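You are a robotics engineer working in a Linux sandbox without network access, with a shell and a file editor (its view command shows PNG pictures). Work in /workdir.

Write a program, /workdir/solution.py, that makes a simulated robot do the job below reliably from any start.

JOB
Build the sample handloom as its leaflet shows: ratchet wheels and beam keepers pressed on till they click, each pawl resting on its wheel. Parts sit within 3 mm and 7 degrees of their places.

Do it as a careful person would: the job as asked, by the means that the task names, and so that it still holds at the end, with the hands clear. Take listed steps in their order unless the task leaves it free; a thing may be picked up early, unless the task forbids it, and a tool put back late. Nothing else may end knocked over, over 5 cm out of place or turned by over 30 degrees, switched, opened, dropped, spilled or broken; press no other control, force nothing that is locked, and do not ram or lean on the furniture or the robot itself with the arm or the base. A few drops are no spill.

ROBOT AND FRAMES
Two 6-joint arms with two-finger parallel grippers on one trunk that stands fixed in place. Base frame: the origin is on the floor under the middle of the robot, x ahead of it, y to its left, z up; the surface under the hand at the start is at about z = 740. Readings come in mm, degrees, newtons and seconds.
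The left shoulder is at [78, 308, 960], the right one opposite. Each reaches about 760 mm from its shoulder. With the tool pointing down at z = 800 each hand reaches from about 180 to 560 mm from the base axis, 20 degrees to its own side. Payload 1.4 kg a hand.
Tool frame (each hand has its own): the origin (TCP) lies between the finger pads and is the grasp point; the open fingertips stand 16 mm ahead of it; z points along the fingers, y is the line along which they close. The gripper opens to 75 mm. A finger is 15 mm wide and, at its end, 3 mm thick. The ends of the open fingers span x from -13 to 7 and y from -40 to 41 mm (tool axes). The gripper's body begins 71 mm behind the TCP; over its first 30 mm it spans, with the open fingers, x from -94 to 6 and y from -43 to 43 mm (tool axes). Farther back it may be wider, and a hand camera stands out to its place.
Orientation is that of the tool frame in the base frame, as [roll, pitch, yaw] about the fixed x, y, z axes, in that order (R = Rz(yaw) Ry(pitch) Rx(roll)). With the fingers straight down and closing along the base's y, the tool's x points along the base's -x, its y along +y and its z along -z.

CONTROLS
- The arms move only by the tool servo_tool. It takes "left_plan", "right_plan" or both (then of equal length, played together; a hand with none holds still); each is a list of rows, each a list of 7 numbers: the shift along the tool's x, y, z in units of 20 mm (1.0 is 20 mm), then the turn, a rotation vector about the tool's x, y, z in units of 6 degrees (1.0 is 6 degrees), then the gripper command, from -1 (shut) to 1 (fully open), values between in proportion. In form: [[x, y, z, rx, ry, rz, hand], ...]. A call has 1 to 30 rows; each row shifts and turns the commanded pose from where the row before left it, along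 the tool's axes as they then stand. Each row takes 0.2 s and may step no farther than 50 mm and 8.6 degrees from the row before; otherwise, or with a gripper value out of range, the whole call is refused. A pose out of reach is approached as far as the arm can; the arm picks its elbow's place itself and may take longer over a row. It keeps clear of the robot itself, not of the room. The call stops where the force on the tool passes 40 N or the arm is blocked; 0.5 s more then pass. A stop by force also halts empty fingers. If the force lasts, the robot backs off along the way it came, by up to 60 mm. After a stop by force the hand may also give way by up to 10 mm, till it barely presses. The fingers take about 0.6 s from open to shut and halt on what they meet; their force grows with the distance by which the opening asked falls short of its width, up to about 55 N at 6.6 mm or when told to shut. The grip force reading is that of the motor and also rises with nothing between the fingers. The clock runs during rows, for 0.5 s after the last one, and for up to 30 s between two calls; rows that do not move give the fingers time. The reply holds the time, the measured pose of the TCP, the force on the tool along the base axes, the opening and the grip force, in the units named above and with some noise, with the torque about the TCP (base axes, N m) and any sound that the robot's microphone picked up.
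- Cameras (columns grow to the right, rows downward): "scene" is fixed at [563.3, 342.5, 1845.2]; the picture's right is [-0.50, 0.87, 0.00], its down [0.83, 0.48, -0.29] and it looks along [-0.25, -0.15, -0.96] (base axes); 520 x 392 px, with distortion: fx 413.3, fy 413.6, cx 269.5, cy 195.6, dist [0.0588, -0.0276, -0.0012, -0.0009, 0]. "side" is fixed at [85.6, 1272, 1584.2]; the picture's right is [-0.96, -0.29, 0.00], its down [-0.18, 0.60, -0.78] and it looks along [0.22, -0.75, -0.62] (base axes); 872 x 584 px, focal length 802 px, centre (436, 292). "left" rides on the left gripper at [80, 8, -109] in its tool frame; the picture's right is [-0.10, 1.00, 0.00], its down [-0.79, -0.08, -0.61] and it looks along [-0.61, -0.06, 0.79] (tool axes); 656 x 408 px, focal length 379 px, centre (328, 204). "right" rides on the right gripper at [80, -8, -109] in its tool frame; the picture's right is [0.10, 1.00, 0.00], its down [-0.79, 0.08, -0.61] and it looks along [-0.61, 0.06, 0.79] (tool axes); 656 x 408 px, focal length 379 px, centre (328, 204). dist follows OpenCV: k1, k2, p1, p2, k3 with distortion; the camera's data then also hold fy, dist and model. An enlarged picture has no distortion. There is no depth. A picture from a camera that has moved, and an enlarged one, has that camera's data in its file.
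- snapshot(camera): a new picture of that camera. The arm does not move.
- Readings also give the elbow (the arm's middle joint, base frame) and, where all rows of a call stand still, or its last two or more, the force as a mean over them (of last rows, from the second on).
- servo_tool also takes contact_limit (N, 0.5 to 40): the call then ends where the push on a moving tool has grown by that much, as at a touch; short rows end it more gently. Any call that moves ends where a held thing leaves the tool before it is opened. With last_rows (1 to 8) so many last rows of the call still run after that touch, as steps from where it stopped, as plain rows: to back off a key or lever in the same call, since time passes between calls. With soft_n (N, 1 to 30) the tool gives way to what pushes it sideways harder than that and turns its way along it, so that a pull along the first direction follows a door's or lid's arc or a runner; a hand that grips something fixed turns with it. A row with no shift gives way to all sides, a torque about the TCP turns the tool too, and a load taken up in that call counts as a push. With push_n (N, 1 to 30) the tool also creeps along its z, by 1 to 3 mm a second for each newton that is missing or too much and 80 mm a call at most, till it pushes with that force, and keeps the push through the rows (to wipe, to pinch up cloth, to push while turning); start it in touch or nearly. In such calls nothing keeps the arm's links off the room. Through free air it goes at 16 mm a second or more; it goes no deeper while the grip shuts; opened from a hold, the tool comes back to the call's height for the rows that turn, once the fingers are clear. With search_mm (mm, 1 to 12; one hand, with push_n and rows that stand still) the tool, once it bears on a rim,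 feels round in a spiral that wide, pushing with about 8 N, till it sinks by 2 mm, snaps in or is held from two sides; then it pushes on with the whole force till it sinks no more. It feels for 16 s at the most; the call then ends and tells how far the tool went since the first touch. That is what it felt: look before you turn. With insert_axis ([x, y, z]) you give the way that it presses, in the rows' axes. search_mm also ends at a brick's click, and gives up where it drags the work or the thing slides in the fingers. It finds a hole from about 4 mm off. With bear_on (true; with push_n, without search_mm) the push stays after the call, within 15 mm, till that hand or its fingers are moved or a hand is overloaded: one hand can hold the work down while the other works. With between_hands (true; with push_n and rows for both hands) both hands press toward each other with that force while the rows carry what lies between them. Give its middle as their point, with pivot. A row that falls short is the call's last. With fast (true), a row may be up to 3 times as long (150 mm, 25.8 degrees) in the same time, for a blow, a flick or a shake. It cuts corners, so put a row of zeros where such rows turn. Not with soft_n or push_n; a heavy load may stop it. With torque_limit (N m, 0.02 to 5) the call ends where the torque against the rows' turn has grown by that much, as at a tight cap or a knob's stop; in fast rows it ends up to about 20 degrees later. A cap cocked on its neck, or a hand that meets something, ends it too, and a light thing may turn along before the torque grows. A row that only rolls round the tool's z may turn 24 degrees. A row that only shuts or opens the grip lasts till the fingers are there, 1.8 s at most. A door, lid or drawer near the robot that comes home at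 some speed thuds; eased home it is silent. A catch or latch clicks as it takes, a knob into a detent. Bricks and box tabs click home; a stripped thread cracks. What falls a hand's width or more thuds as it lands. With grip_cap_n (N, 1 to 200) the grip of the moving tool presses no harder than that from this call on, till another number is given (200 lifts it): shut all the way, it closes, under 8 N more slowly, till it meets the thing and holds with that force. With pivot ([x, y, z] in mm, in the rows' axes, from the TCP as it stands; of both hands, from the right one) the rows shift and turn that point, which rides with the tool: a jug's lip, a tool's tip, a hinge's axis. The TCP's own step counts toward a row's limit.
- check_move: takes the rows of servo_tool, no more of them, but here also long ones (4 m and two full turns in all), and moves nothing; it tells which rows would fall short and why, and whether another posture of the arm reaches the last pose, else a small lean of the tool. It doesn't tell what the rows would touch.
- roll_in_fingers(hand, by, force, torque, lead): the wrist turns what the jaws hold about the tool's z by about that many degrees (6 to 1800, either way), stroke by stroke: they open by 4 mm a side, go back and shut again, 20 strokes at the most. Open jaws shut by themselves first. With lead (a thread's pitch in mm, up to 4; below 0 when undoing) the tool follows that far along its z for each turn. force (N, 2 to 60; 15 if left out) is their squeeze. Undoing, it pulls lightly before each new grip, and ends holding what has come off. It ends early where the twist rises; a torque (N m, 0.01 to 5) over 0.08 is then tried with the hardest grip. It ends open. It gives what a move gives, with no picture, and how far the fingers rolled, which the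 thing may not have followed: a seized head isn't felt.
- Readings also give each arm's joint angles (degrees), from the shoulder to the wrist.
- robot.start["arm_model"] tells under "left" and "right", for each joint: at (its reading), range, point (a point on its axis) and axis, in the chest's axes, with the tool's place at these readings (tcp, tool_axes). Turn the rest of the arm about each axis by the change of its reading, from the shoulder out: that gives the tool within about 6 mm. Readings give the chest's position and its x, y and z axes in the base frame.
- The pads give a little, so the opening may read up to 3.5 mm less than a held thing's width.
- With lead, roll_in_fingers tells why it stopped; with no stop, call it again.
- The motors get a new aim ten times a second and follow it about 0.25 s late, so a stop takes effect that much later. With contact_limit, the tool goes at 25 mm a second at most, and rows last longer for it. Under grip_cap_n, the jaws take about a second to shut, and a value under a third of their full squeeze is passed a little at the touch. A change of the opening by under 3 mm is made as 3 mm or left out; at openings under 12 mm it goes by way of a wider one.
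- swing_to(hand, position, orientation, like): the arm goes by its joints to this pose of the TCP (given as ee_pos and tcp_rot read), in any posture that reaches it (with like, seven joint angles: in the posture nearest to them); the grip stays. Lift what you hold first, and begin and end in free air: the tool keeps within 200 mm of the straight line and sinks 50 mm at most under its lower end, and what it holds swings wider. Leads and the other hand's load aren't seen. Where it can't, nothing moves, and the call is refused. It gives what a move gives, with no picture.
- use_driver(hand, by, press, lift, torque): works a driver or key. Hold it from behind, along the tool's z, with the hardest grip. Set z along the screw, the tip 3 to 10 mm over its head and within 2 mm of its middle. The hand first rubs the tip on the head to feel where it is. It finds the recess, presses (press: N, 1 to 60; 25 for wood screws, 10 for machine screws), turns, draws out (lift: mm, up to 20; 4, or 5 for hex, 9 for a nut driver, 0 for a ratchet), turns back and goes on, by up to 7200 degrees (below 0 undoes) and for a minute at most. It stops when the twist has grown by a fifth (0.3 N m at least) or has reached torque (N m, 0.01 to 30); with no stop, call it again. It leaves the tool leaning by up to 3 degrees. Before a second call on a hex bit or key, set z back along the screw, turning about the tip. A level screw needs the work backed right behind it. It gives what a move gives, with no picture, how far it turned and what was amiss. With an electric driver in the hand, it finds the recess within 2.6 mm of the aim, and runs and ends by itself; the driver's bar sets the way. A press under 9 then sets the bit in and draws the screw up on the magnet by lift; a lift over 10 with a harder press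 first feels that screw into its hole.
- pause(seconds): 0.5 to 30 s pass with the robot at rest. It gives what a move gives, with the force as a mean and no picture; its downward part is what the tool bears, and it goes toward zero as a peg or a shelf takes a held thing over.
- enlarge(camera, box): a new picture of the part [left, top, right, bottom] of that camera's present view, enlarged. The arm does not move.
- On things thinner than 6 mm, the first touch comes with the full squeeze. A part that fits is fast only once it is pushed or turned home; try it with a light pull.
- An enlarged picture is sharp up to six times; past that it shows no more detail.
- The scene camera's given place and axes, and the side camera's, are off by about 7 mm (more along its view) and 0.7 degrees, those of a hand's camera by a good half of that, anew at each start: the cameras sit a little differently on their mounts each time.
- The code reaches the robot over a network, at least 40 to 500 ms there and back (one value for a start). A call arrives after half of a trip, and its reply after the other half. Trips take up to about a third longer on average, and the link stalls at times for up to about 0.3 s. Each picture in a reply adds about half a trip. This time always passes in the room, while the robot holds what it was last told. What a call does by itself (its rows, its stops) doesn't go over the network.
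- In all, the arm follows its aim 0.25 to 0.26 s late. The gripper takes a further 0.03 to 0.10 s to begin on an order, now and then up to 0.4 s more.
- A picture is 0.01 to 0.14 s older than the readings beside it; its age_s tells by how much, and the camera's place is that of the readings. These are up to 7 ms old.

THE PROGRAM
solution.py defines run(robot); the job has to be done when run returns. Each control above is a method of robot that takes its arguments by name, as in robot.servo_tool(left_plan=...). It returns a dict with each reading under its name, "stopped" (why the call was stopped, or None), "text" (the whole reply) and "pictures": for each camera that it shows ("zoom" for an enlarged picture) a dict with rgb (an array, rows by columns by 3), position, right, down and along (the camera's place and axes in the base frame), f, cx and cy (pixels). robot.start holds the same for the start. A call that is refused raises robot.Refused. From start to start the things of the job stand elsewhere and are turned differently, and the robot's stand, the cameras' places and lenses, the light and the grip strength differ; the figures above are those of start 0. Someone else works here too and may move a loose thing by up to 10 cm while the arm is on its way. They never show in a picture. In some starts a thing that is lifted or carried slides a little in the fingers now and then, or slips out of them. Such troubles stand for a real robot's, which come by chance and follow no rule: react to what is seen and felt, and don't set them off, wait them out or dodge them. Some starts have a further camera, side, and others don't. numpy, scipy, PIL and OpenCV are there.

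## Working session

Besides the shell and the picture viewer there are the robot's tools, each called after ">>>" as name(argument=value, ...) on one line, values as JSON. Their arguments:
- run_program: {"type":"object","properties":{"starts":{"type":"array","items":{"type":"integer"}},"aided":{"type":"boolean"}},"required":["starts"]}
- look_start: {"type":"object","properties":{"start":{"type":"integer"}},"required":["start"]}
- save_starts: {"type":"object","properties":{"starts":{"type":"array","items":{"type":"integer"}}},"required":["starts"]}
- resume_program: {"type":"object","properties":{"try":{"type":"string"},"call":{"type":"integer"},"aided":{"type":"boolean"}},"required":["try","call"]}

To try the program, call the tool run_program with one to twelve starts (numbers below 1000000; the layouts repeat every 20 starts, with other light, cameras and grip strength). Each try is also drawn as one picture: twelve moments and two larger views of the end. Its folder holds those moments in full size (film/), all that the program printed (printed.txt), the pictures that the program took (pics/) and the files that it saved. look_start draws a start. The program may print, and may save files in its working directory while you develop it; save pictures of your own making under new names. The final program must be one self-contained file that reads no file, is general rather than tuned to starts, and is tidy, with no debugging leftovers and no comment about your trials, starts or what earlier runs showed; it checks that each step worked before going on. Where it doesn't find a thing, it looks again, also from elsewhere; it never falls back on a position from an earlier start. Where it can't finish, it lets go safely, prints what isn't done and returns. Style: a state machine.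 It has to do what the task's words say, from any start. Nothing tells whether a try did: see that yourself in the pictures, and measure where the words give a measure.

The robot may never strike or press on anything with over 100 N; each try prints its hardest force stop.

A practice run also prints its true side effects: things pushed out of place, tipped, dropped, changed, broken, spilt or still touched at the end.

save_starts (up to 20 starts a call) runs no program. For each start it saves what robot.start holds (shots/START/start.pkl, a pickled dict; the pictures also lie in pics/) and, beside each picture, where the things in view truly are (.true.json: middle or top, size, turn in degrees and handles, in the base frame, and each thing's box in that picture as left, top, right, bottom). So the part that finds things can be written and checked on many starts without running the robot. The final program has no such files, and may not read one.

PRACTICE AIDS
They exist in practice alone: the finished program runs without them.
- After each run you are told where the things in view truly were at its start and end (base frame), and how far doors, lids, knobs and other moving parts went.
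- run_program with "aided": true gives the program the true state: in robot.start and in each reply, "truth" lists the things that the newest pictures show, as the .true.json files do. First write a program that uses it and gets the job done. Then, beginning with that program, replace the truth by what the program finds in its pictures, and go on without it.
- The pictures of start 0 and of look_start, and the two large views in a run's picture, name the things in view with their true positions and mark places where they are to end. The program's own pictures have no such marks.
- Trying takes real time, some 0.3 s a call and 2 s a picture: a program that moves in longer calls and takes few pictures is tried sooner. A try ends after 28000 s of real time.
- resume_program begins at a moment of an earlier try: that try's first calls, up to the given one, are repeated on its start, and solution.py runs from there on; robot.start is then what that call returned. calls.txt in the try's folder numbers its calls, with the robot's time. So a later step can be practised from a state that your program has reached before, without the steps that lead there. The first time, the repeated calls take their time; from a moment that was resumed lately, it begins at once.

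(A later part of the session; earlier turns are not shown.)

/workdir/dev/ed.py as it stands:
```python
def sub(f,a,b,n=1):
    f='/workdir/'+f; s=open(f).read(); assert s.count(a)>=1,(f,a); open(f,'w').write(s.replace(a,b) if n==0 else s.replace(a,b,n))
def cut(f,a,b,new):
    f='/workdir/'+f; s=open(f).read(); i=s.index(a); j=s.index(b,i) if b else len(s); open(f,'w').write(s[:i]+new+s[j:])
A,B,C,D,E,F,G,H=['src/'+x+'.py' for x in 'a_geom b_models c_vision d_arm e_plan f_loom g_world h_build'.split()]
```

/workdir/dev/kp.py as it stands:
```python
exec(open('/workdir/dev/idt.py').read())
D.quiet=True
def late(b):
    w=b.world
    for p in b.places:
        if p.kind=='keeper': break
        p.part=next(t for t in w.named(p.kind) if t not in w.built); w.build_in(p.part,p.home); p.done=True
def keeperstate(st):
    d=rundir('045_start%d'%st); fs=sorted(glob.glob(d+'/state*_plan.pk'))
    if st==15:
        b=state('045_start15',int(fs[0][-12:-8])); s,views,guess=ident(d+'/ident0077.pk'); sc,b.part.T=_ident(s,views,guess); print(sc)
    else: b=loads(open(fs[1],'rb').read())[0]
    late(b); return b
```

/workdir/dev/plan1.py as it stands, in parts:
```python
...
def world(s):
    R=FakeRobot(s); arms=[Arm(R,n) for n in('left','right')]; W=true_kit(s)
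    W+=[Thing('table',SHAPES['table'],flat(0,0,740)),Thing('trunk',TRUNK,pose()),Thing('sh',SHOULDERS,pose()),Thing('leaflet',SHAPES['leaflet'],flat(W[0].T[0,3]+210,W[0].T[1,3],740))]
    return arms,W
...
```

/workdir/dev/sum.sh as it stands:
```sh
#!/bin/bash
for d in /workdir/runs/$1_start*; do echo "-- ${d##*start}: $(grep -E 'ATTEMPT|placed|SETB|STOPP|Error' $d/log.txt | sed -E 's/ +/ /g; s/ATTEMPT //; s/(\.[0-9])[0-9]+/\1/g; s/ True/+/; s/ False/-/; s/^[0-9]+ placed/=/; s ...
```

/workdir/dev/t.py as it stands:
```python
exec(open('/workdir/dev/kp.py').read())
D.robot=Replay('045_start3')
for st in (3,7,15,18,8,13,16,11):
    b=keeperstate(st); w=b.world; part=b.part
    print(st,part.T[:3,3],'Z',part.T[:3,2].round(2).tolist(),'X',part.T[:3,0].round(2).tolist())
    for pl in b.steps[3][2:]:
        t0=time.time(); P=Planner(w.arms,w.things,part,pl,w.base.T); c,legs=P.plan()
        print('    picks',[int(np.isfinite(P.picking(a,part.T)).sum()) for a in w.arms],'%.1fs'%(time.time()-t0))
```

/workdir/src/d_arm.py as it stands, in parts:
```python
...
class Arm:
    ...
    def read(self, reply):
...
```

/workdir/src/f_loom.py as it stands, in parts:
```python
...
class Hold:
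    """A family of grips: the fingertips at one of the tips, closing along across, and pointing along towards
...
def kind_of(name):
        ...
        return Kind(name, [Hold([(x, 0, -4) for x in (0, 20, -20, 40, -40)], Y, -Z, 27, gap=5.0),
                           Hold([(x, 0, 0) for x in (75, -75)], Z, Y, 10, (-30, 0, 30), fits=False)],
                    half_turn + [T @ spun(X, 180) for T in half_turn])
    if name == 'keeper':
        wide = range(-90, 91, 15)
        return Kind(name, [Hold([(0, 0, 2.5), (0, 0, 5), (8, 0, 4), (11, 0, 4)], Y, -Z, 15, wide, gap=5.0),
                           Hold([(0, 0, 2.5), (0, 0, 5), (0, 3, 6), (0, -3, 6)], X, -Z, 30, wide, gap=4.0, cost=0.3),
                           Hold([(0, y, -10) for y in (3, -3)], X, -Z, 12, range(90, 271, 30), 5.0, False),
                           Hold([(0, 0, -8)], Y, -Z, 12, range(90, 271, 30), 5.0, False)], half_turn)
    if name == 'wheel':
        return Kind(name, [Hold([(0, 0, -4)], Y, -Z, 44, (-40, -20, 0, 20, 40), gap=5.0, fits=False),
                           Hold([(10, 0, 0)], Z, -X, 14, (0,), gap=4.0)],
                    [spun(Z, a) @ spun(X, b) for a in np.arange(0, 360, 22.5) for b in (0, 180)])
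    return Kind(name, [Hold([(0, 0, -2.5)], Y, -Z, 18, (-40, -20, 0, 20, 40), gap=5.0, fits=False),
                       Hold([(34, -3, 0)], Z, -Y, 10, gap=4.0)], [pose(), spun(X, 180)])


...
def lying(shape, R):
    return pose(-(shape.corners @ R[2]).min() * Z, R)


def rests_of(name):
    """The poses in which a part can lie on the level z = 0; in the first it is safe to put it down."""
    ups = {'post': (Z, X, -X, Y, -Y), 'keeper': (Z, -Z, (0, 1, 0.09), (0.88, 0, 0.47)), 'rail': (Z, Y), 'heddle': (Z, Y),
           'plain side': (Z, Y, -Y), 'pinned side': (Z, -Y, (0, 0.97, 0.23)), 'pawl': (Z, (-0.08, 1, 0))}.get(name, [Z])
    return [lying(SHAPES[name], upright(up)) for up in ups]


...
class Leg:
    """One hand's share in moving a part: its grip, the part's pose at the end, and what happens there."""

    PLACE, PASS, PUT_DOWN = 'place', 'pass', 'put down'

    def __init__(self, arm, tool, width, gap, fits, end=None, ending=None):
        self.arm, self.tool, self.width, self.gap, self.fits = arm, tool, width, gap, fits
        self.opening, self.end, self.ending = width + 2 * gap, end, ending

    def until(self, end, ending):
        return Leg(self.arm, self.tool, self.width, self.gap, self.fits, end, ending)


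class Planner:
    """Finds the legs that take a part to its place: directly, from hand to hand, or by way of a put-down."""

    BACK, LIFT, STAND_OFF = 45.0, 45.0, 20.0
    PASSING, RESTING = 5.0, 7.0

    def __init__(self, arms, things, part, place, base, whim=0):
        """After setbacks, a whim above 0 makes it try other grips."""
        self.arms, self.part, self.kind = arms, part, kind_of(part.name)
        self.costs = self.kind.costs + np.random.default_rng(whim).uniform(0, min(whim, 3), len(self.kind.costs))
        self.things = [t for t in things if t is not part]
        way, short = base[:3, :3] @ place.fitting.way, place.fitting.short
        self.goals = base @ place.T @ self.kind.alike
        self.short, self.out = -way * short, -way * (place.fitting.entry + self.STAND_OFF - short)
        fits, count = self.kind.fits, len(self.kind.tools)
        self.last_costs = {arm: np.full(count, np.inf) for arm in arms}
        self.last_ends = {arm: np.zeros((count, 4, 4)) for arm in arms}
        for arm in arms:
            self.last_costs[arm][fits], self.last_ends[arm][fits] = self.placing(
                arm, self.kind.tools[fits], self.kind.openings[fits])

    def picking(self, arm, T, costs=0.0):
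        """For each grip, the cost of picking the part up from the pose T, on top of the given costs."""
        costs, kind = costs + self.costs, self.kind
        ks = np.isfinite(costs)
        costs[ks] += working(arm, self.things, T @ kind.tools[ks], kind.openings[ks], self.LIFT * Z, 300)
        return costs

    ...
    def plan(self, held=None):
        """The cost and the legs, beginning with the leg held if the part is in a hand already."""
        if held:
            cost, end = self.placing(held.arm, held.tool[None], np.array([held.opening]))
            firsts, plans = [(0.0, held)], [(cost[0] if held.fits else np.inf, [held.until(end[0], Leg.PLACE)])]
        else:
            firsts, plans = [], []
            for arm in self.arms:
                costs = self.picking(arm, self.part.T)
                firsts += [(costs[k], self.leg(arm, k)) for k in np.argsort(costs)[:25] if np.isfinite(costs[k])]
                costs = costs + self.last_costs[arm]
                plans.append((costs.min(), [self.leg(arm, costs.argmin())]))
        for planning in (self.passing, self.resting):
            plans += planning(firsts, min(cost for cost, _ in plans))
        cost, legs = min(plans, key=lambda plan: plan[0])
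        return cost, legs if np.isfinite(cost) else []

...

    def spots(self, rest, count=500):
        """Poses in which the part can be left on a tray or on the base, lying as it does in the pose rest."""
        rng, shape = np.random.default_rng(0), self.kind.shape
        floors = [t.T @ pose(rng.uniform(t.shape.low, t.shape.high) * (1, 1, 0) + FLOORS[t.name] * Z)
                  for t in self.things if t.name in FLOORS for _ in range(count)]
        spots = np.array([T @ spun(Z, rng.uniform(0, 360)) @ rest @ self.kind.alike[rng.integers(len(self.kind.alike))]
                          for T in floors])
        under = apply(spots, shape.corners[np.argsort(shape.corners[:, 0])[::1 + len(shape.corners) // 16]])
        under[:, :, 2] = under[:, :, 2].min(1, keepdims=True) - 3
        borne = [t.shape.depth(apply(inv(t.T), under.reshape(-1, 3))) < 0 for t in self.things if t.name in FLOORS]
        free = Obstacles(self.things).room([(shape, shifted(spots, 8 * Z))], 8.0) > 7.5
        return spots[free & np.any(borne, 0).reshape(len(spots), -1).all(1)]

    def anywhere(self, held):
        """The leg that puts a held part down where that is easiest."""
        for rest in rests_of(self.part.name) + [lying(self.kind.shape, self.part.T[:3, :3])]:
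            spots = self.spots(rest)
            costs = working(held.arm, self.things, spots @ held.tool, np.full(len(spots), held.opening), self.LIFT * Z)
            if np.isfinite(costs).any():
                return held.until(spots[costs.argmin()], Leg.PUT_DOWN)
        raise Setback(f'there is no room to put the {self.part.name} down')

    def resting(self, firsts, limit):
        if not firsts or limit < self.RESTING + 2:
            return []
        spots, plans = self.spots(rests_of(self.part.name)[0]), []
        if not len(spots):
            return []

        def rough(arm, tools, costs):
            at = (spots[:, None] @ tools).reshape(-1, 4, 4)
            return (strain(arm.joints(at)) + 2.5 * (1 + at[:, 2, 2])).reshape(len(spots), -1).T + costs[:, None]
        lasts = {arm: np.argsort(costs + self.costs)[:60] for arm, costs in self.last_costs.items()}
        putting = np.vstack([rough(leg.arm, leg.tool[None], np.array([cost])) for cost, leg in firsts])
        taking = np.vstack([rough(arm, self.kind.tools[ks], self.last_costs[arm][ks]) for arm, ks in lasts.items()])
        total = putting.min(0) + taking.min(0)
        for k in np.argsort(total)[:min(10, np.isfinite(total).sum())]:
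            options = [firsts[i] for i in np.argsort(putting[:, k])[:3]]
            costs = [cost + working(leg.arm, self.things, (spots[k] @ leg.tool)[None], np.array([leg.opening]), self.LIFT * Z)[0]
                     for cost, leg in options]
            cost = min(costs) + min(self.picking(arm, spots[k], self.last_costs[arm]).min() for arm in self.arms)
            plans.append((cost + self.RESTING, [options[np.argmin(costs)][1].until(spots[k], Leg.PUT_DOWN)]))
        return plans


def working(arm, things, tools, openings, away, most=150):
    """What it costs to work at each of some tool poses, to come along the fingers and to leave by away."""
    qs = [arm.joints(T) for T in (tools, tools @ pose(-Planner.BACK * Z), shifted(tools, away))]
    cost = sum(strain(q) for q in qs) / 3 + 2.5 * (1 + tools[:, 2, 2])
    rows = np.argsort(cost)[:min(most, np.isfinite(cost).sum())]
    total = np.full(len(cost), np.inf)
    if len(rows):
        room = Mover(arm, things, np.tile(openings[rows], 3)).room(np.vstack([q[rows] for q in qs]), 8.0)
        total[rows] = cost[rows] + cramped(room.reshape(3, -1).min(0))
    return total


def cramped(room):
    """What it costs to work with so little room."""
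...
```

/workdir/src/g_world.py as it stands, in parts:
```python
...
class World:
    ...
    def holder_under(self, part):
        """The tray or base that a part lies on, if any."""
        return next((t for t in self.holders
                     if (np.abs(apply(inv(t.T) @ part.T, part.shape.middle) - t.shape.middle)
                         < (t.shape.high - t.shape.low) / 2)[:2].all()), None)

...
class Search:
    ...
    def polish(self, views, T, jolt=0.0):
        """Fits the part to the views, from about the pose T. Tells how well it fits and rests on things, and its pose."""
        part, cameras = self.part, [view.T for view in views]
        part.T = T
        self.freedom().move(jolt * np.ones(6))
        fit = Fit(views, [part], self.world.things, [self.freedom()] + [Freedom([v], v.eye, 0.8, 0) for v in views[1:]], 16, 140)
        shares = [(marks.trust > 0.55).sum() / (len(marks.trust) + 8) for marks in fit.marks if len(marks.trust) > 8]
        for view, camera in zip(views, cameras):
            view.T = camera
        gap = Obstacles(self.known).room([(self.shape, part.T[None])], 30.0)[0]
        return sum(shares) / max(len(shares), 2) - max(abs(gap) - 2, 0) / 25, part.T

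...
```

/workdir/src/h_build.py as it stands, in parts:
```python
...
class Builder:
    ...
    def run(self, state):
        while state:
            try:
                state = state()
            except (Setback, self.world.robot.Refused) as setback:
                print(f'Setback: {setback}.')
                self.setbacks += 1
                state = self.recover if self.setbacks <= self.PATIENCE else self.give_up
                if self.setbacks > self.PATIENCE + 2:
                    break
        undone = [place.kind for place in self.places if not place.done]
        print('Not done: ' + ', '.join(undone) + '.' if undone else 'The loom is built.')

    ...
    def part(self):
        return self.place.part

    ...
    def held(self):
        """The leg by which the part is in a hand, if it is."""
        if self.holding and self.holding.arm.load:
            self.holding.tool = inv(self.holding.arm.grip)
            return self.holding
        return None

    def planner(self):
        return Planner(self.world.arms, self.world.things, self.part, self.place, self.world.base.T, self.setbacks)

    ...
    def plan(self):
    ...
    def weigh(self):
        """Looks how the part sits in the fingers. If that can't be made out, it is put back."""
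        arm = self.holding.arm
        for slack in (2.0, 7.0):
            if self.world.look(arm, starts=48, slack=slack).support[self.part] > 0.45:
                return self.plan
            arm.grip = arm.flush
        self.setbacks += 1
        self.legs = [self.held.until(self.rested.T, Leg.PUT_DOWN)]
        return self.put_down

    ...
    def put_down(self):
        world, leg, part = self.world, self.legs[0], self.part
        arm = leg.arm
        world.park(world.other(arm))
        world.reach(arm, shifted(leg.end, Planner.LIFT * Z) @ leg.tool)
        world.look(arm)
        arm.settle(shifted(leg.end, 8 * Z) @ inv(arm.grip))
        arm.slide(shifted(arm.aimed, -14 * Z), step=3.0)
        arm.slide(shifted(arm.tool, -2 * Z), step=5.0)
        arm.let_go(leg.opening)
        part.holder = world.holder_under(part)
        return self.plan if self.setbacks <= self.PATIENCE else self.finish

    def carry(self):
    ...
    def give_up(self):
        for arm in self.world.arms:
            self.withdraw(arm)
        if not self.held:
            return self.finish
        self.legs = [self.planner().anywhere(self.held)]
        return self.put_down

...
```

```bash
cd /workdir && python3 - <<'E'
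exec(open('dev/ed.py').read())
sub(F,"""                           Hold([(0, 0, -8)], Y, -Z, 12, range(90, 271, 30), 5.0, False)], half_turn)""",
"""                           Hold([(0, 0, -8)], Y, -Z, 12, range(90, 271, 30), 5.0, False),
                           Hold([(0, -4, -2.5), (0, -1, -2.5)], Z, -Y, 29, wide, 4.0, False)], half_turn)""")
sub(F,"""        spots, plans = self.spots(rests_of(self.part.name)[0]), []
""","""        spots, plans = np.vstack([self.spots(rest, 500 // len(self.rests)) for rest in self.rests]), []
""")
sub(F,"""        for rest in rests_of(self.part.name) + [lying(self.kind.shape, self.part.T[:3, :3])]:
            spots = self.spots(rest)
""","""        for rest in rests_of(self.part.name) + [lying(self.kind.shape, self.part.T[:3, :3])]:
            spots = self.spots(rest, 500)
""")
sub(F,"def spots(self, rest, count=500):","def spots(self, rest, count):")
sub(F,"""        self.things = [t for t in things if t is not part]
        way,""","""        self.things, self.rests = [t for t in things if t is not part], rests_of(part.name)[:2 if part.name == 'keeper' else 1]
        way,""")
sub(F,"'keeper': (Z, -Z, (0, 1, 0.09), (0.88, 0, 0.47))","'keeper': (Z, Y, -Z, (0.88, 0, 0.47))")
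E
python3 dev/t.py 2>&1 | paste -sd' ' | sed -E 's/ +/ /g; s/ ([0-9]+ \[ ?[0-9]{3}\.)/\n\1/g; s/PLAN keeper//g; s/[(),]//g' | tr -d "'"
```

```text
3 [ 514.5 -195. 746.4] Z [0.58 -0.82 -0.0] X [-0.82 -0.58 0.0]  inf [] picks [0 4] 2.7s  inf [] picks [0 4] 2.1s  inf [] picks [0 4] 1.7s  inf [] picks [0 4] 1.9s
7 [209.5 -84.4 751.9] Z [-0.14 -0.99 -0.0] X [-0.99 0.14 -0.04]  11.5 [right pass left place] picks [2 2] 1.6s  9.4 [left pass right place] picks [2 2] 1.9s  11.5 [right pass left place] picks [2 2] 1.8s  10.4 [left pass right place] picks [2 2] 2.1s 0.6827766445001163
15 [224.2 -89.7 752.2] Z [0.15 0.99 0.0] X [-0.99 0.15 -0.0]  11.1 [right pass left place] picks [2 2] 2.8s  10.1 [right pass left place] picks [2 2] 2.5s  10.4 [right pass left place] picks [2 2] 2.2s  10.0 [right pass left place] picks [2 2] 2.1s
18 [ 194.2 -149.5 758. ] Z [0.0 -1.0 -0.01] X [-1.0 -0.0 -0.01]  14.3 [left pass right place] picks [1 0] 1.6s  inf [] picks [1 0] 1.5s  14.3 [left pass right place] picks [1 0] 1.7s  inf [] picks [1 0] 1.6s
8 [ 567.6 -243.4 745.9] Z [-1.0 0.05 0.01] X [-0.05 -1.0 0.0]  8.9 [right pass left place] picks [0 23] 2.1s  8.9 [right pass left place] picks [0 23] 2.3s  8.9 [right pass left place] picks [0 23] 2.0s  8.9 [right pass left place] picks [0 23] 1.8s
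13 [ 555.7 -273.6 761.9] Z [0.41 -0.29 0.87] X [0.7 -0.51 -0.5]  2.9 [right place] picks [0 22] 0.4s  1.7 [right place] picks [0 22] 0.5s  9.2 [right put down] picks [0 22] 2.5s  1.6 [right place] picks [0 22] 0.5s
16 [348.1 -60.1 751.3] Z [-0.51 -0.86 -0.0] X [-0.86 0.51 -0.01]  8.4 [right pass left place] picks [28 28] 1.5s  9.0 [right pass left place] picks [28 28] 2.0s  8.4 [right pass left place] picks [28 28] 1.0s  9.0 [right pass left place] picks [28 28] 2.3s
11 [ 623.4 -231.6 760.8] Z [-0.03 0.01 1.0] X [-0.05 1.0 -0.01]  8.8 [right put down] picks [0 8] 1.4s  8.8 [right put down] picks [0 8] 1.7s  8.8 [right put down] picks [0 8] 1.3s  8.9 [right put down] picks [0 8] 1.3s
```

```bash
cd /workdir && python3 - <<'E'
exec(open('dev/ed.py').read())
sub(F,"""        spots, plans = np.vstack([self.spots(rest, 500 // len(self.rests)) for rest in self.rests]), []
""","""        spots, plans = self.spots(rests_of(self.part.name)[0], 500), []
""")
sub(F,"""        self.things, self.rests = [t for t in things if t is not part], rests_of(part.name)[:2 if part.name == 'keeper' else 1]
        way,""","""        self.things = [t for t in things if t is not part]
        way,""")
cut(F,"    def anywhere(self, held):","    def resting(self","")
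sub(F,"""            plans.append((cost + self.RESTING, [options[np.argmin(costs)][1].until(spots[k], Leg.PUT_DOWN)]))
        return plans
""","""            plans.append((cost + self.RESTING, [options[np.argmin(costs)][1].until(spots[k], Leg.PUT_DOWN)]))
        return plans

    def freeing(self, firsts, limit):
        \"\"\"As a last resort the part is only put down where there are more ways to take it.\"\"\"
        plans = []
        for rest in rests_of(self.part.name) if np.isinf(limit) else []:
            spots = self.spots(rest, 200)
            for cost, leg in sorted(firsts, key=lambda first: first[0])[:3]:
                costs = cost + working(leg.arm, self.things, spots @ leg.tool, np.full(len(spots), leg.opening), self.LIFT * Z)
                for k in np.argsort(costs)[:min(3, np.isfinite(costs).sum())]:
                    ways = sum(np.isfinite(self.picking(arm, spots[k])).sum() for arm in self.arms)
                    plans.append((self.FREEING + costs[k] + 200 / (ways + 1), [leg.until(spots[k], Leg.PUT_DOWN)]))
            if plans:
                break
        return plans
""")
sub(F,"PASSING, RESTING = 5.0, 7.0","PASSING, RESTING, FREEING = 5.0, 7.0, 50.0")
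sub(F,"""        for planning in (self.passing, self.resting):
""","""        placeable = any(np.isfinite(costs).any() for costs in self.last_costs.values())
        for planning in (self.passing, self.resting, self.freeing) if placeable else ():
""")
sub(F,"""Hold([(0, -4, -2.5), (0, -1, -2.5)], Z, -Y, 29, wide, 4.0, False)""","""Hold([(x, y, -2.5) for x in (-3, 0, 3) for y in (-3, 1)], Z, -Y, 29, range(-90, 91, 10), 4.0, False)""")
sub(H,"""        self.legs = [self.planner().anywhere(self.held)]
        return self.put_down""","""        _, self.legs = min(self.planner().freeing([(0, self.held)], np.inf), key=lambda plan: plan[0], default=(0, []))
        return self.put_down if self.legs else self.finish""")
sub(H,"""        self.setbacks += 1
        self.legs = [self.held.until""","""        self.legs = [self.held.until""")
sub(H,"""        part.holder = world.holder_under(part)
        return self.plan if""","""        part.holder = world.holder_under(part)
        self.setbacks += 1
        return self.plan if""")
E
python3 dev/t.py 2>&1 | paste -sd' ' | sed -E 's/ +/ /g; s/ ([0-9]+ \[ ?[0-9]{3}\.)/\n\1/g; s/PLAN keeper//g; s/[(),]//g' | tr -d "'"
```

```text
3 [ 514.5 -195. 746.4] Z [0.58 -0.82 -0.0] X [-0.82 -0.58 0.0]  58.2 [right put down] picks [0 4] 4.9s  58.2 [right put down] picks [0 4] 4.6s  58.2 [right put down] picks [0 4] 6.0s  58.2 [right put down] picks [0 4] 4.8s
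7 [209.5 -84.4 751.9] Z [-0.14 -0.99 -0.0] X [-0.99 0.14 -0.04]  11.5 [right pass left place] picks [12 14] 3.0s  9.8 [left pass right place] picks [12 14] 3.2s  11.5 [right pass left place] picks [12 14] 2.7s  10.8 [left pass right place] picks [12 14] 2.5s 0.6827766445001163
15 [224.2 -89.7 752.2] Z [0.15 0.99 0.0] X [-0.99 0.15 -0.0]  10.2 [right pass left place] picks [12 13] 2.9s  9.3 [right pass left place] picks [12 13] 3.0s  9.6 [right pass left place] picks [12 13] 2.5s  9.1 [right pass left place] picks [12 13] 2.6s
18 [ 194.2 -149.5 758. ] Z [0.0 -1.0 -0.01] X [-1.0 -0.0 -0.01]  13.0 [left pass right place] picks [2 0] 2.3s  52.8 [left put down] picks [2 0] 4.6s  13.0 [left pass right place] picks [2 0] 1.9s  52.8 [left put down] picks [2 0] 3.8s
8 [ 567.6 -243.4 745.9] Z [-1.0 0.05 0.01] X [-0.05 -1.0 0.0]  8.9 [right pass left place] picks [0 65] 1.5s  8.9 [right pass left place] picks [0 65] 1.5s  8.9 [right pass left place] picks [0 65] 1.2s  8.9 [right pass left place] picks [0 65] 1.3s
13 [ 555.7 -273.6 761.9] Z [0.41 -0.29 0.87] X [0.7 -0.51 -0.5]  2.9 [right place] picks [0 22] 0.5s  1.7 [right place] picks [0 22] 0.5s  9.3 [right put down] picks [0 22] 2.7s  1.6 [right place] picks [0 22] 0.5s
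16 [348.1 -60.1 751.3] Z [-0.51 -0.86 -0.0] X [-0.86 0.51 -0.01]  8.4 [right pass left place] picks [41 63] 2.1s  9.0 [right pass left place] picks [41 63] 2.8s  8.4 [right pass left place] picks [41 63] 1.6s  9.0 [right pass left place] picks [41 63] 2.6s
11 [ 623.4 -231.6 760.8] Z [-0.03 0.01 1.0] X [-0.05 1.0 -0.01]  9.0 [right put down] picks [0 8] 2.3s  9.0 [right put down] picks [0 8] 2.7s  9.0 [right put down] picks [0 8] 1.7s  8.9 [right put down] picks [0 8] 1.9s
```

```bash
cd /workdir && python3 - <<'E'
exec(open('dev/ed.py').read())
sub(G,"- max(abs(gap) - 2, 0) / 25, part.T","- max((gap - 2) / 25, (-gap - 2) / 10, 0), part.T")
sub(F,"PLACE, PASS, PUT_DOWN = 'place', 'pass', 'put down'","PLACE, PASS, PUT_DOWN, PUT_BACK = 'place', 'pass', 'put down', 'put back'")
sub(H,"self.held.until(self.rested.T, Leg.PUT_DOWN)","self.held.until(self.rested.T, Leg.PUT_BACK)")
sub(H,"""        return self.plan if self.setbacks <= self.PATIENCE else self.finish
""","""        if self.setbacks > self.PATIENCE:
            return self.finish
        return self.search if leg.ending == Leg.PUT_BACK else self.plan
""")
E
cat dev/fake.py | head -60; python3 dev/mk.py "stop=s.setbacks>4"
```

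```text
exec(open('/workdir/dev/envd.py').read())
class Fake:
    "perfect kinematics, the same pictures again and again: only good for finding exceptions"
    class Refused(Exception): pass
    def __init__(s,world,run):
        s.w=world; s.start=Replay(run).start; s.truth=None
        s.T={a.name:a.nominal@frames(a.aim[None])[3,0] for a in world.arms}; s.o={a.name:a.opening for a in world.arms}
    def servo_tool(s,**k):
        for h in s.T:
            for r in k.get(h+'_plan',[]):
                s.T[h]=s.T[h]@pose(np.array(r[:3])*20,rot(np.radians(np.array(r[3:6])*6))); s.o[h]=max((r[6]+1)*37.5,13)
        out={'stopped':None}
        for h,T in s.T.items(): out.update({h+'_ee_pos':T[:3,3],h+'_tcp_rot':Rotation.from_matrix(T[:3,:3]).as_euler('xyz',degrees=True),h+'_opening':s.o[h],h+'_contact_force':[0,0,0]})
        return out
    def snapshot(s,camera): return {'pictures':{camera:s.start['pictures'][camera]}}
    def enlarge(s,camera,box): return {'pictures':{'zoom':s.start['pictures'][camera]}}
def faked(run,n):
    b=state(run,n); f=Fake(b.world,run); b.world.robot=f; D.robot=f
    for a in b.world.arms: a.robot=f
    return b
2578 lines
```

>>> run_program(starts=[24,25,30,27,28,33])

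```text
start 24: the program ran to its end; ended at 1655 s after 1046 calls; force stops 0; side effects: sampler wheel0 is still touched; picture: runs/046_start24/film.png
truly, at the start (base frame, mm): loom base middle [420.0, 212.0, 751.0], turned -89.0 degrees; pinned loom side middle [393.0, 600.0, 801.0], turned -5.0 degrees; cross rail middle [389.0, 552.0, 771.0], turned -5.0 degrees; cloth beam middle [389.0, -33.0, 772.0], turned -88.0 degrees; pawl middle [427.0, -194.0, 751.0], turned 2.0 degrees; heddle post middle [259.0, 454.0, 804.0], turned -95.0 degrees; plain loom side middle [397.0, 653.0, 801.0], turned -5.0 degrees; cross rail middle [386.0, 510.0, 771.0], turned -5.0 degrees; warp beam middle [392.0, -97.0, 772.0], turned -88.0 degrees; pawl middle [505.0, -190.0, 751.0], turned 2.0 degrees; heddle post middle [502.0, 434.0, 804.0], turned -95.0 degrees; heddle middle [382.0, 468.0, 794.0], turned -5.0 degrees; sample shuttle middle [393.0, -145.0, 755.0], turned -88.0 degrees; beam keeper middle [293.0, -247.0, 764.0], turned 2.0 degrees; beam keeper middle [363.0, -244.0, 764.0], turned 2.0 degrees; beam keeper middle [433.0, -241.0, 764.0], turned 2.0 degrees
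truly, at the end (base frame, mm): loom base middle [497.0, 218.0, 751.0], turned -117.0 degrees; pinned loom side middle [414.0, 260.0, 801.0], turned -117.0 degrees; cross rail middle [557.0, 331.0, 815.0], turned -27.0 degrees; cloth beam middle [542.0, 296.0, 819.0], turned -124.0 degrees; pawl middle [427.0, -194.0, 751.0], turned 2.0 degrees; heddle post middle [554.0, 190.0, 800.0], turned -116.0 degrees; plain loom side middle [575.0, 179.0, 801.0], turned -117.0 degrees; cross rail middle [442.0, 103.0, 815.0], turned -27.0 degrees; warp beam middle [462.0, 141.0, 804.0], turned -117.0 degrees; pawl middle [505.0, -190.0, 751.0], turned 2.0 degrees; heddle post middle [440.0, 246.0, 800.0], turned 63.0 degrees; heddle middle [388.0, 477.0, 794.0], turned -3.0 degrees; sample shuttle middle [393.0, -145.0, 755.0], turned -88.0 degrees; beam keeper middle [293.0, -247.0, 764.0], turned 3.0 degrees; beam keeper middle [363.0, -244.0, 764.0], turned 2.0 degrees; beam keeper middle [433.0, -241.0, 764.0], turned 2.0 degrees
Setback: the wheel is not in the fingers as it was.
Setback: there is no way to bring the wheel to its place.
Setback: there is no way to bring the wheel to its place.
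Setback: there is no way to bring the wheel to its place.
Setback: there is no way to bring the wheel to its place.

start 25: the program ran to its end; ended at 3082 s after 1624 calls; force stops 0; side effects: none; picture: runs/046_start25/film.png
truly, at the start (base frame, mm): loom base middle [482.0, 307.0, 751.0], turned -89.0 degrees; pinned loom side middle [438.0, 687.0, 801.0], turned 2.0 degrees; cross rail middle [440.0, 639.0, 771.0], turned 2.0 degrees; cloth beam middle [423.0, 69.0, 772.0], turned -92.0 degrees; pawl middle [447.0, -94.0, 751.0], turned -2.0 degrees; heddle post middle [322.0, 527.0, 804.0], turned -88.0 degrees; plain loom side middle [436.0, 741.0, 801.0], turned 2.0 degrees; cross rail middle [441.0, 597.0, 771.0], turned 2.0 degrees; warp beam middle [421.0, 5.0, 772.0], turned -92.0 degrees; pawl middle [525.0, -96.0, 751.0], turned -2.0 degrees; heddle post middle [565.0, 535.0, 804.0], turned -88.0 degrees; heddle middle [443.0, 555.0, 794.0], turned 2.0 degrees; sample shuttle middle [418.0, -42.0, 755.0], turned -92.0 degrees; beam keeper middle [310.0, -137.0, 764.0], turned -2.0 degrees; beam keeper middle [380.0, -139.0, 764.0], turned -2.0 degrees; beam keeper middle [450.0, -142.0, 764.0], turned -2.0 degrees
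truly, at the end (base frame, mm): loom base middle [399.0, 307.0, 751.0], turned -90.0 degrees; pinned loom side middle [304.0, 308.0, 800.0], turned -90.0 degrees; cross rail middle [400.0, 435.0, 814.0], turned 0.0 degrees; cloth beam middle [398.0, 391.0, 803.0], turned -90.0 degrees; pawl middle [447.0, -94.0, 751.0], turned -2.0 degrees; heddle post middle [463.0, 307.0, 800.0], turned -90.0 degrees; plain loom side middle [484.0, 306.0, 800.0], turned -90.0 degrees; cross rail middle [399.0, 179.0, 814.0], turned 0.0 degrees; warp beam middle [398.0, 221.0, 803.0], turned -90.0 degrees; pawl middle [525.0, -97.0, 751.0], turned -2.0 degrees; heddle post middle [335.0, 307.0, 800.0], turned 90.0 degrees; heddle middle [443.0, 556.0, 794.0], turned 2.0 degrees; sample shuttle middle [418.0, -43.0, 755.0], turned -92.0 degrees; beam keeper middle [311.0, 393.0, 825.0], turned 89.0 degrees; beam keeper middle [380.0, -140.0, 764.0], turned -2.0 degrees; beam keeper middle [450.0, -142.0, 764.0], turned -2.0 degrees
Setback: the wheel is not in the fingers as it was.
Setback: the keeper does not click.
Setback: the keeper is not to be found.
Setback: the keeper is not to be found.
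Setback: the keeper is not to be found.
Setback: the keeper is not to be found.

start 30: the program ran to its end; ended at 2840 s after 1386 calls; force stops 0; side effects: none; picture: runs/046_start30/film.png
truly, at the start (base frame, mm): loom base middle [343.0, 262.0, 751.0], turned -90.0 degrees; pinned loom side middle [368.0, 643.0, 801.0], turned 0.0 degrees; cross rail middle [368.0, 595.0, 771.0], turned 0.0 degrees; cloth beam middle [353.0, 31.0, 772.0], turned -93.0 degrees; pawl middle [374.0, -133.0, 751.0], turned -3.0 degrees; heddle post middle [245.0, 488.0, 804.0], turned -90.0 degrees; plain loom side middle [368.0, 697.0, 801.0], turned 0.0 degrees; cross rail middle [368.0, 553.0, 771.0], turned 0.0 degrees; warp beam middle [349.0, -33.0, 772.0], turned -93.0 degrees; pawl middle [452.0, -137.0, 751.0], turned -3.0 degrees; heddle post middle [489.0, 487.0, 804.0], turned -90.0 degrees; heddle middle [367.0, 511.0, 794.0], turned 0.0 degrees; sample shuttle middle [346.0, -81.0, 755.0], turned -93.0 degrees; beam keeper middle [236.0, -173.0, 764.0], turned -3.0 degrees; beam keeper middle [306.0, -177.0, 764.0], turned -3.0 degrees; beam keeper middle [375.0, -181.0, 764.0], turned -3.0 degrees
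truly, at the end (base frame, mm): loom base middle [344.0, 262.0, 751.0], turned -90.0 degrees; pinned loom side middle [249.0, 263.0, 800.0], turned -90.0 degrees; cross rail middle [344.0, 391.0, 814.0], turned 0.0 degrees; cloth beam middle [343.0, 348.0, 803.0], turned -90.0 degrees; pawl middle [374.0, -133.0, 751.0], turned -3.0 degrees; heddle post middle [408.0, 262.0, 800.0], turned -90.0 degrees; plain loom side middle [429.0, 262.0, 800.0], turned -90.0 degrees; cross rail middle [343.0, 135.0, 814.0], turned 0.0 degrees; warp beam middle [345.0, 177.0, 803.0], turned -90.0 degrees; pawl middle [452.0, -137.0, 751.0], turned -3.0 degrees; heddle post middle [280.0, 263.0, 800.0], turned 90.0 degrees; heddle middle [367.0, 511.0, 794.0], turned 0.0 degrees; sample shuttle middle [346.0, -81.0, 755.0], turned -93.0 degrees; beam keeper middle [256.0, 348.0, 825.0], turned 89.0 degrees; beam keeper middle [305.0, -177.0, 764.0], turned -3.0 degrees; beam keeper middle [375.0, -181.0, 764.0], turned -3.0 degrees
Setback: the wheel is not where it was.
Setback: the keeper is not where it was.
Setback: the keeper is not where it was.
Setback: the keeper is not to be found.
Setback: the keeper does not click.
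Setback: the keeper is not to be found.

start 27: the program ran to its end; ended at 1864 s after 907 calls; force stops 0; side effects: none; picture: runs/046_start27/film.png
truly, at the start (base frame, mm): loom base middle [372.0, 260.0, 751.0], turned -90.0 degrees; pinned loom side middle [330.0, 644.0, 801.0], turned 3.0 degrees; cross rail middle [332.0, 596.0, 771.0], turned 3.0 degrees; cloth beam middle [355.0, 22.0, 772.0], turned -94.0 degrees; pawl middle [374.0, -142.0, 751.0], turned -4.0 degrees; heddle post middle [215.0, 483.0, 804.0], turned -87.0 degrees; plain loom side middle [328.0, 698.0, 801.0], turned 3.0 degrees; cross rail middle [334.0, 554.0, 771.0], turned 3.0 degrees; warp beam middle [351.0, -42.0, 772.0], turned -94.0 degrees; pawl middle [452.0, -147.0, 751.0], turned -4.0 degrees; heddle post middle [459.0, 494.0, 804.0], turned -87.0 degrees; heddle middle [336.0, 512.0, 794.0], turned 3.0 degrees; sample shuttle middle [347.0, -89.0, 755.0], turned -94.0 degrees; beam keeper middle [214.0, -86.0, 753.0], turned -8.0 degrees; beam keeper middle [305.0, -185.0, 764.0], turned -4.0 degrees; beam keeper middle [375.0, -190.0, 764.0], turned -4.0 degrees
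truly, at the end (base frame, mm): loom base middle [372.0, 260.0, 751.0], turned -90.0 degrees; pinned loom side middle [277.0, 261.0, 800.0], turned -90.0 degrees; cross rail middle [372.0, 388.0, 814.0], turned 0.0 degrees; cloth beam middle [355.0, 22.0, 772.0], turned -94.0 degrees; pawl middle [374.0, -142.0, 751.0], turned -4.0 degrees; heddle post middle [436.0, 260.0, 800.0], turned -89.0 degrees; plain loom side middle [457.0, 261.0, 801.0], turned -90.0 degrees; cross rail middle [369.0, 132.0, 832.0], turned 0.0 degrees; warp beam middle [351.0, -42.0, 772.0], turned -94.0 degrees; pawl middle [452.0, -147.0, 751.0], turned -4.0 degrees; heddle post middle [308.0, 260.0, 800.0], turned 90.0 degrees; heddle middle [336.0, 513.0, 794.0], turned 3.0 degrees; sample shuttle middle [347.0, -89.0, 755.0], turned -94.0 degrees; beam keeper middle [214.0, -86.0, 753.0], turned -8.0 degrees; beam keeper middle [305.0, -185.0, 764.0], turned -4.0 degrees; beam keeper middle [375.0, -190.0, 764.0], turned -4.0 degrees
Setback: the hand does not get to the rail.
Setback: the rail is not in its place.
Setback: the rail is not to be found.
Setback: the rail is not to be found.
Setback: there is no way to bring the rail to its place.

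start 28: the program ran to its end; ended at 1036 s after 625 calls; force stops 0; side effects: sampler wheel0 is still touched; picture: runs/046_start28/film.png
truly, at the start (base frame, mm): loom base middle [413.0, 201.0, 751.0], turned -174.0 degrees; pinned loom side middle [352.0, 565.0, 801.0], turned 1.0 degrees; cross rail middle [353.0, 517.0, 771.0], turned 1.0 degrees; cloth beam middle [370.0, -25.0, 772.0], turned -92.0 degrees; pawl middle [395.0, -188.0, 751.0], turned -2.0 degrees; heddle post middle [233.0, 406.0, 804.0], turned -89.0 degrees; plain loom side middle [350.0, 619.0, 801.0], turned 1.0 degrees; cross rail middle [354.0, 475.0, 771.0], turned 1.0 degrees; warp beam middle [368.0, -89.0, 772.0], turned -92.0 degrees; pawl middle [473.0, -190.0, 751.0], turned -2.0 degrees; heddle post middle [477.0, 412.0, 804.0], turned -89.0 degrees; heddle middle [355.0, 433.0, 794.0], turned 1.0 degrees; sample shuttle middle [366.0, -137.0, 755.0], turned -92.0 degrees; beam keeper middle [258.0, -231.0, 764.0], turned -2.0 degrees; beam keeper middle [328.0, -234.0, 764.0], turned -2.0 degrees; beam keeper middle [560.0, -247.0, 747.0], turned -93.0 degrees
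truly, at the end (base frame, mm): loom base middle [413.0, 201.0, 751.0], turned -174.0 degrees; pinned loom side middle [404.0, 295.0, 800.0], turned -174.0 degrees; cross rail middle [541.0, 213.0, 814.0], turned 96.0 degrees; cloth beam middle [498.0, 208.0, 803.0], turned -174.0 degrees; pawl middle [395.0, -188.0, 751.0], turned -2.0 degrees; heddle post middle [419.0, 137.0, 800.0], turned -174.0 degrees; plain loom side middle [422.0, 116.0, 800.0], turned -174.0 degrees; cross rail middle [286.0, 187.0, 814.0], turned -84.0 degrees; warp beam middle [329.0, 191.0, 803.0], turned -174.0 degrees; pawl middle [473.0, -190.0, 751.0], turned -2.0 degrees; heddle post middle [406.0, 265.0, 800.0], turned 6.0 degrees; heddle middle [355.0, 433.0, 794.0], turned 1.0 degrees; sample shuttle middle [366.0, -137.0, 755.0], turned -92.0 degrees; beam keeper middle [258.0, -231.0, 764.0], turned -2.0 degrees; beam keeper middle [328.0, -234.0, 764.0], turned -2.0 degrees; beam keeper middle [560.0, -247.0, 747.0], turned -93.0 degrees
Setback: the plain side is not where it was.
Setback: the pinned side is not where it was.
Setback: the pinned side is not where it was.
Setback: no free way for the arm.
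Setback: no free way for the arm.
Setback: no free way for the arm.
Setback: no free way for the arm.
Setback: no free way for the arm.

start 33: the program ran to its end; ended at 2743 s after 1636 calls; force stops 0; side effects: none; picture: runs/046_start33/film.png
truly, at the start (base frame, mm): loom base middle [418.0, 177.0, 751.0], turned -88.0 degrees; pinned loom side middle [455.0, 554.0, 801.0], turned 1.0 degrees; cross rail middle [456.0, 506.0, 771.0], turned 1.0 degrees; cloth beam middle [405.0, -57.0, 772.0], turned -88.0 degrees; pawl middle [443.0, -217.0, 751.0], turned 2.0 degrees; heddle post middle [335.0, 397.0, 804.0], turned -89.0 degrees; plain loom side middle [455.0, 608.0, 801.0], turned 1.0 degrees; cross rail middle [456.0, 464.0, 771.0], turned 1.0 degrees; warp beam middle [408.0, -121.0, 772.0], turned -88.0 degrees; pawl middle [520.0, -214.0, 751.0], turned 2.0 degrees; heddle post middle [579.0, 399.0, 804.0], turned -89.0 degrees; heddle middle [457.0, 422.0, 794.0], turned 1.0 degrees; sample shuttle middle [409.0, -169.0, 755.0], turned -88.0 degrees; beam keeper middle [309.0, -271.0, 764.0], turned 2.0 degrees; beam keeper middle [379.0, -268.0, 764.0], turned 2.0 degrees; beam keeper middle [449.0, -265.0, 764.0], turned 2.0 degrees
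truly, at the end (base frame, mm): loom base middle [420.0, 177.0, 751.0], turned -88.0 degrees; pinned loom side middle [325.0, 173.0, 800.0], turned -88.0 degrees; cross rail middle [415.0, 304.0, 814.0], turned 2.0 degrees; cloth beam middle [417.0, 261.0, 803.0], turned -88.0 degrees; pawl middle [317.0, 238.0, 831.0], turned 92.0 degrees; heddle post middle [484.0, 179.0, 800.0], turned -88.0 degrees; plain loom side middle [505.0, 179.0, 800.0], turned -88.0 degrees; cross rail middle [425.0, 48.0, 814.0], turned 2.0 degrees; warp beam middle [424.0, 91.0, 803.0], turned -88.0 degrees; pawl middle [323.0, 108.0, 831.0], turned -88.0 degrees; heddle post middle [356.0, 174.0, 800.0], turned 92.0 degrees; heddle middle [421.0, 176.0, 830.0], turned 2.0 degrees; sample shuttle middle [419.0, 211.0, 851.0], turned -88.0 degrees; beam keeper middle [332.0, 258.0, 826.0], turned 93.0 degrees; beam keeper middle [338.0, 88.0, 826.0], turned 91.0 degrees; beam keeper middle [502.0, 264.0, 826.0], turned 93.0 degrees
Setback: the wheel is not where it was.
Setback: the keeper is not where it was.
The loom is built.
```

View /workdir/runs/046_start33/film.png

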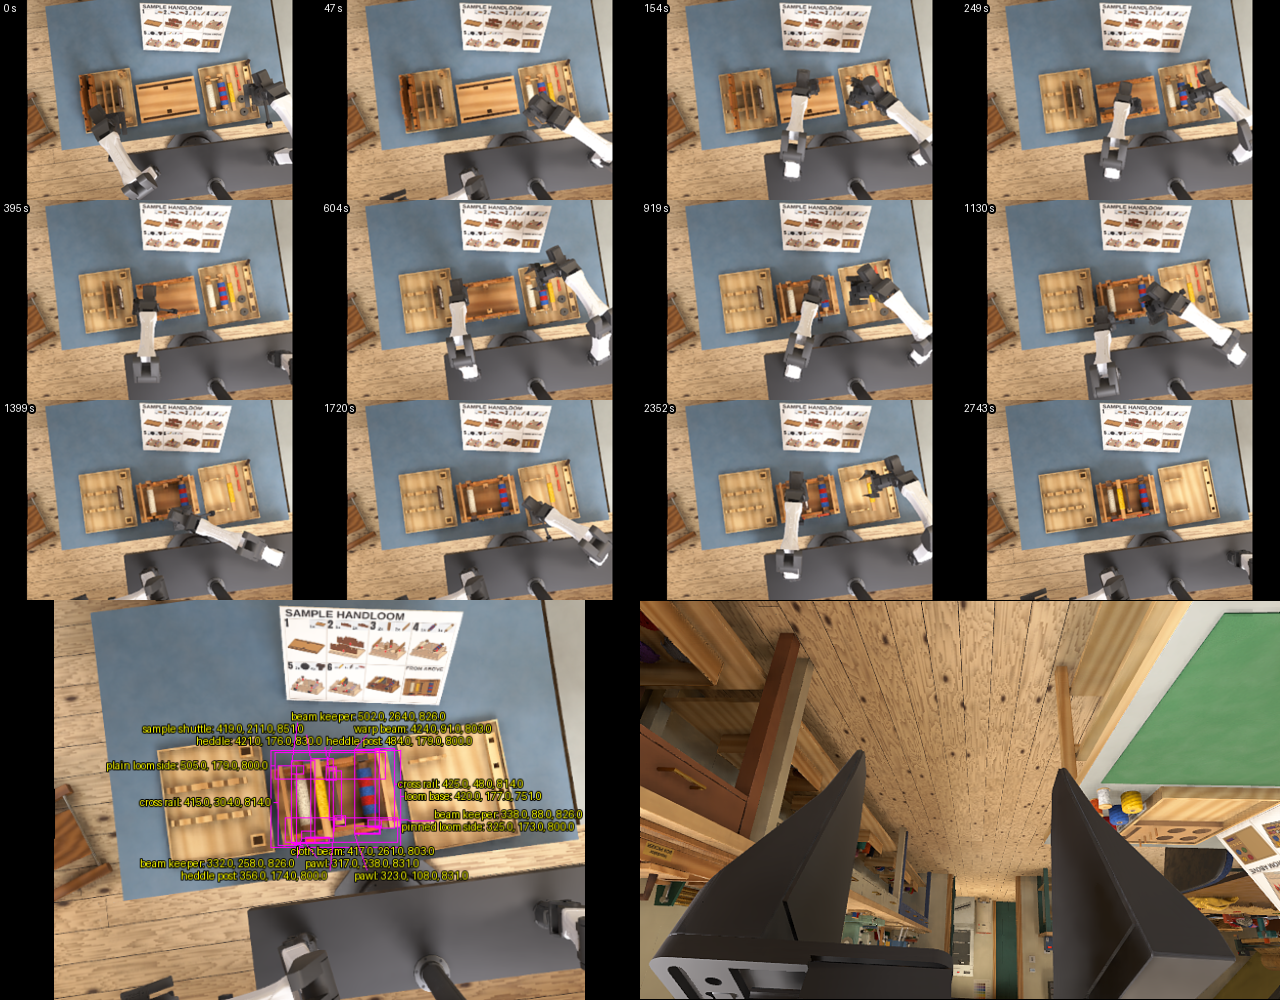

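```bash
cd /workdir && dev/sum.sh 046 900 | sed 's/SETBACK the/!/g'; grep END runs/046_*/log.txt
```

```text
-- 24: 90 plain+= 0.7 0.4;160 pinned+= 1.1 0.3;233 post+= 1.0 0.4;307 post+= 0.8 0.6;368 rail+= 1.6 0.1;426 rail+= 1.5 0.4;479 cloth+= 2.5 0.4;534 warp+= 2.4 0.2;602 wheel-;641 wheel-;924 wheel-;961 wheel-;998 wheel-;1024 ! wheel is not in the fingers as it was;1031 !re is no way to bring the wheel to its place;1036 !re is no way to bring the wheel to its place;1041 !re is no way to bring the wheel to its place;1046 !re is no way to bring the wheel to its place;
-- 25: 120 plain+= 0.6 0.1;182 pinned-;225 pinned+= 0.9 0.2;294 post+= 0.5 0.7;370 post+= 2.2 0.9;433 rail+= 0.6 0.9;518 rail+= 1.1 1.5;571 cloth+= 0.5 0.2;631 warp+= 0.4 0.2;713 ! wheel is not in the fingers as it was;792 wheel+= 0.8 1.9;994 wheel+= 1.3 1.3;1070 keeper+;1124 ! keeper does not click;1257 ! keeper is not to be found;1374 ! keeper is not to be found;1497 ! keeper is not to be found;1624 ! keeper is not to be found;
-- 27: 91 plain-;129 plain+= 0.4 0.6;186 pinned+= 0.3 0.3;267 post+= 0.5 1.7;352 post+= 0.4 0.3;408 rail+= 1.4 0.3;424 ! hand does not get to the rail;482 rail-;542 rail+;553 ! rail is not in its place= 7.8 0.5;704 ! rail is not to be found;856 ! rail is not to be found;907 !re is no way to bring the rail to its place;
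-- 28: 48 ! plain is not where it was;94 plain+= 0.4 0.6;148 ! pinned is not where it was;158 ! pinned is not where it was;222 pinned+= 0.1 0.1;277 post+= 0.3 0.6;327 post+= 0.9 0.5;379 rail+= 0.6 0.2;433 rail-;463 rail+= 1.3 0.4;517 cloth+= 1.5 0.1;567 warp+= 1.2 0.1;605 SETBACK no free way for the arm;610 SETBACK no free way for the arm;615 SETBACK no free way for the arm;620 SETBACK no free way for the arm;625 SETBACK no free way for the arm;
-- 30: 88 plain-;138 plain+= 0.3 0.4;193 pinned+= 0.6 0.2;262 post+= 1.2 0.2;343 post+= 0.8 0.6;402 rail-;433 rail+= 1.2 0.3;507 rail+= 0.7 0.6;560 cloth+= 2.5 0.4;618 warp+= 1.8 0.2;696 wheel+= 1.5 2.1;732 ! wheel is not where it was;819 wheel+= 2.1 0.6;860 ! keeper is not where it was;974 ! keeper is not where it was;1128 ! keeper is not to be found;1213 keeper+;1266 ! keeper does not click;1386 ! keeper is not to be found;
-- 33: 83 plain+= 0.3 0.6;157 pinned+= 1.3 0.2;199 post+= 1.5 0.6;268 post+= 0.4 0.3;316 rail-;366 rail+= 0.7 0.3;448 rail-;483 rail+= 2.4 2.2;537 cloth+= 0.7 0.3;595 warp+= 1.3 0.3;680 wheel+= 0.7 1.8;723 ! wheel is not where it was;823 wheel+= 2.6 0.7;910 keeper+= 0.9 1.6;974 keeper+= 1.9 2.2;1064 keeper+= 1.4 1.4;1094 ! keeper is not where it was;1156 keeper+= 2.0 4.3;1259 pawl+= 0.9 2.9;1336 pawl+= 0.7 5.1;1403 heddle-;1450 heddle-;1496 heddle-;1524 heddle+= 1.3 0.2;1587 shuttle+= 1.7 1.4;
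runs/046_start24/log.txt:1046 END clock 1655 real 1735
runs/046_start25/log.txt:1624 END clock 3081 real 3294
runs/046_start27/log.txt:907 END clock 1862 real 1665
runs/046_start28/log.txt:625 END clock 1036 real 1046
runs/046_start30/log.txt:1386 END clock 2838 real 2450
runs/046_start33/log.txt:1636 END clock 2743 real 2516
```

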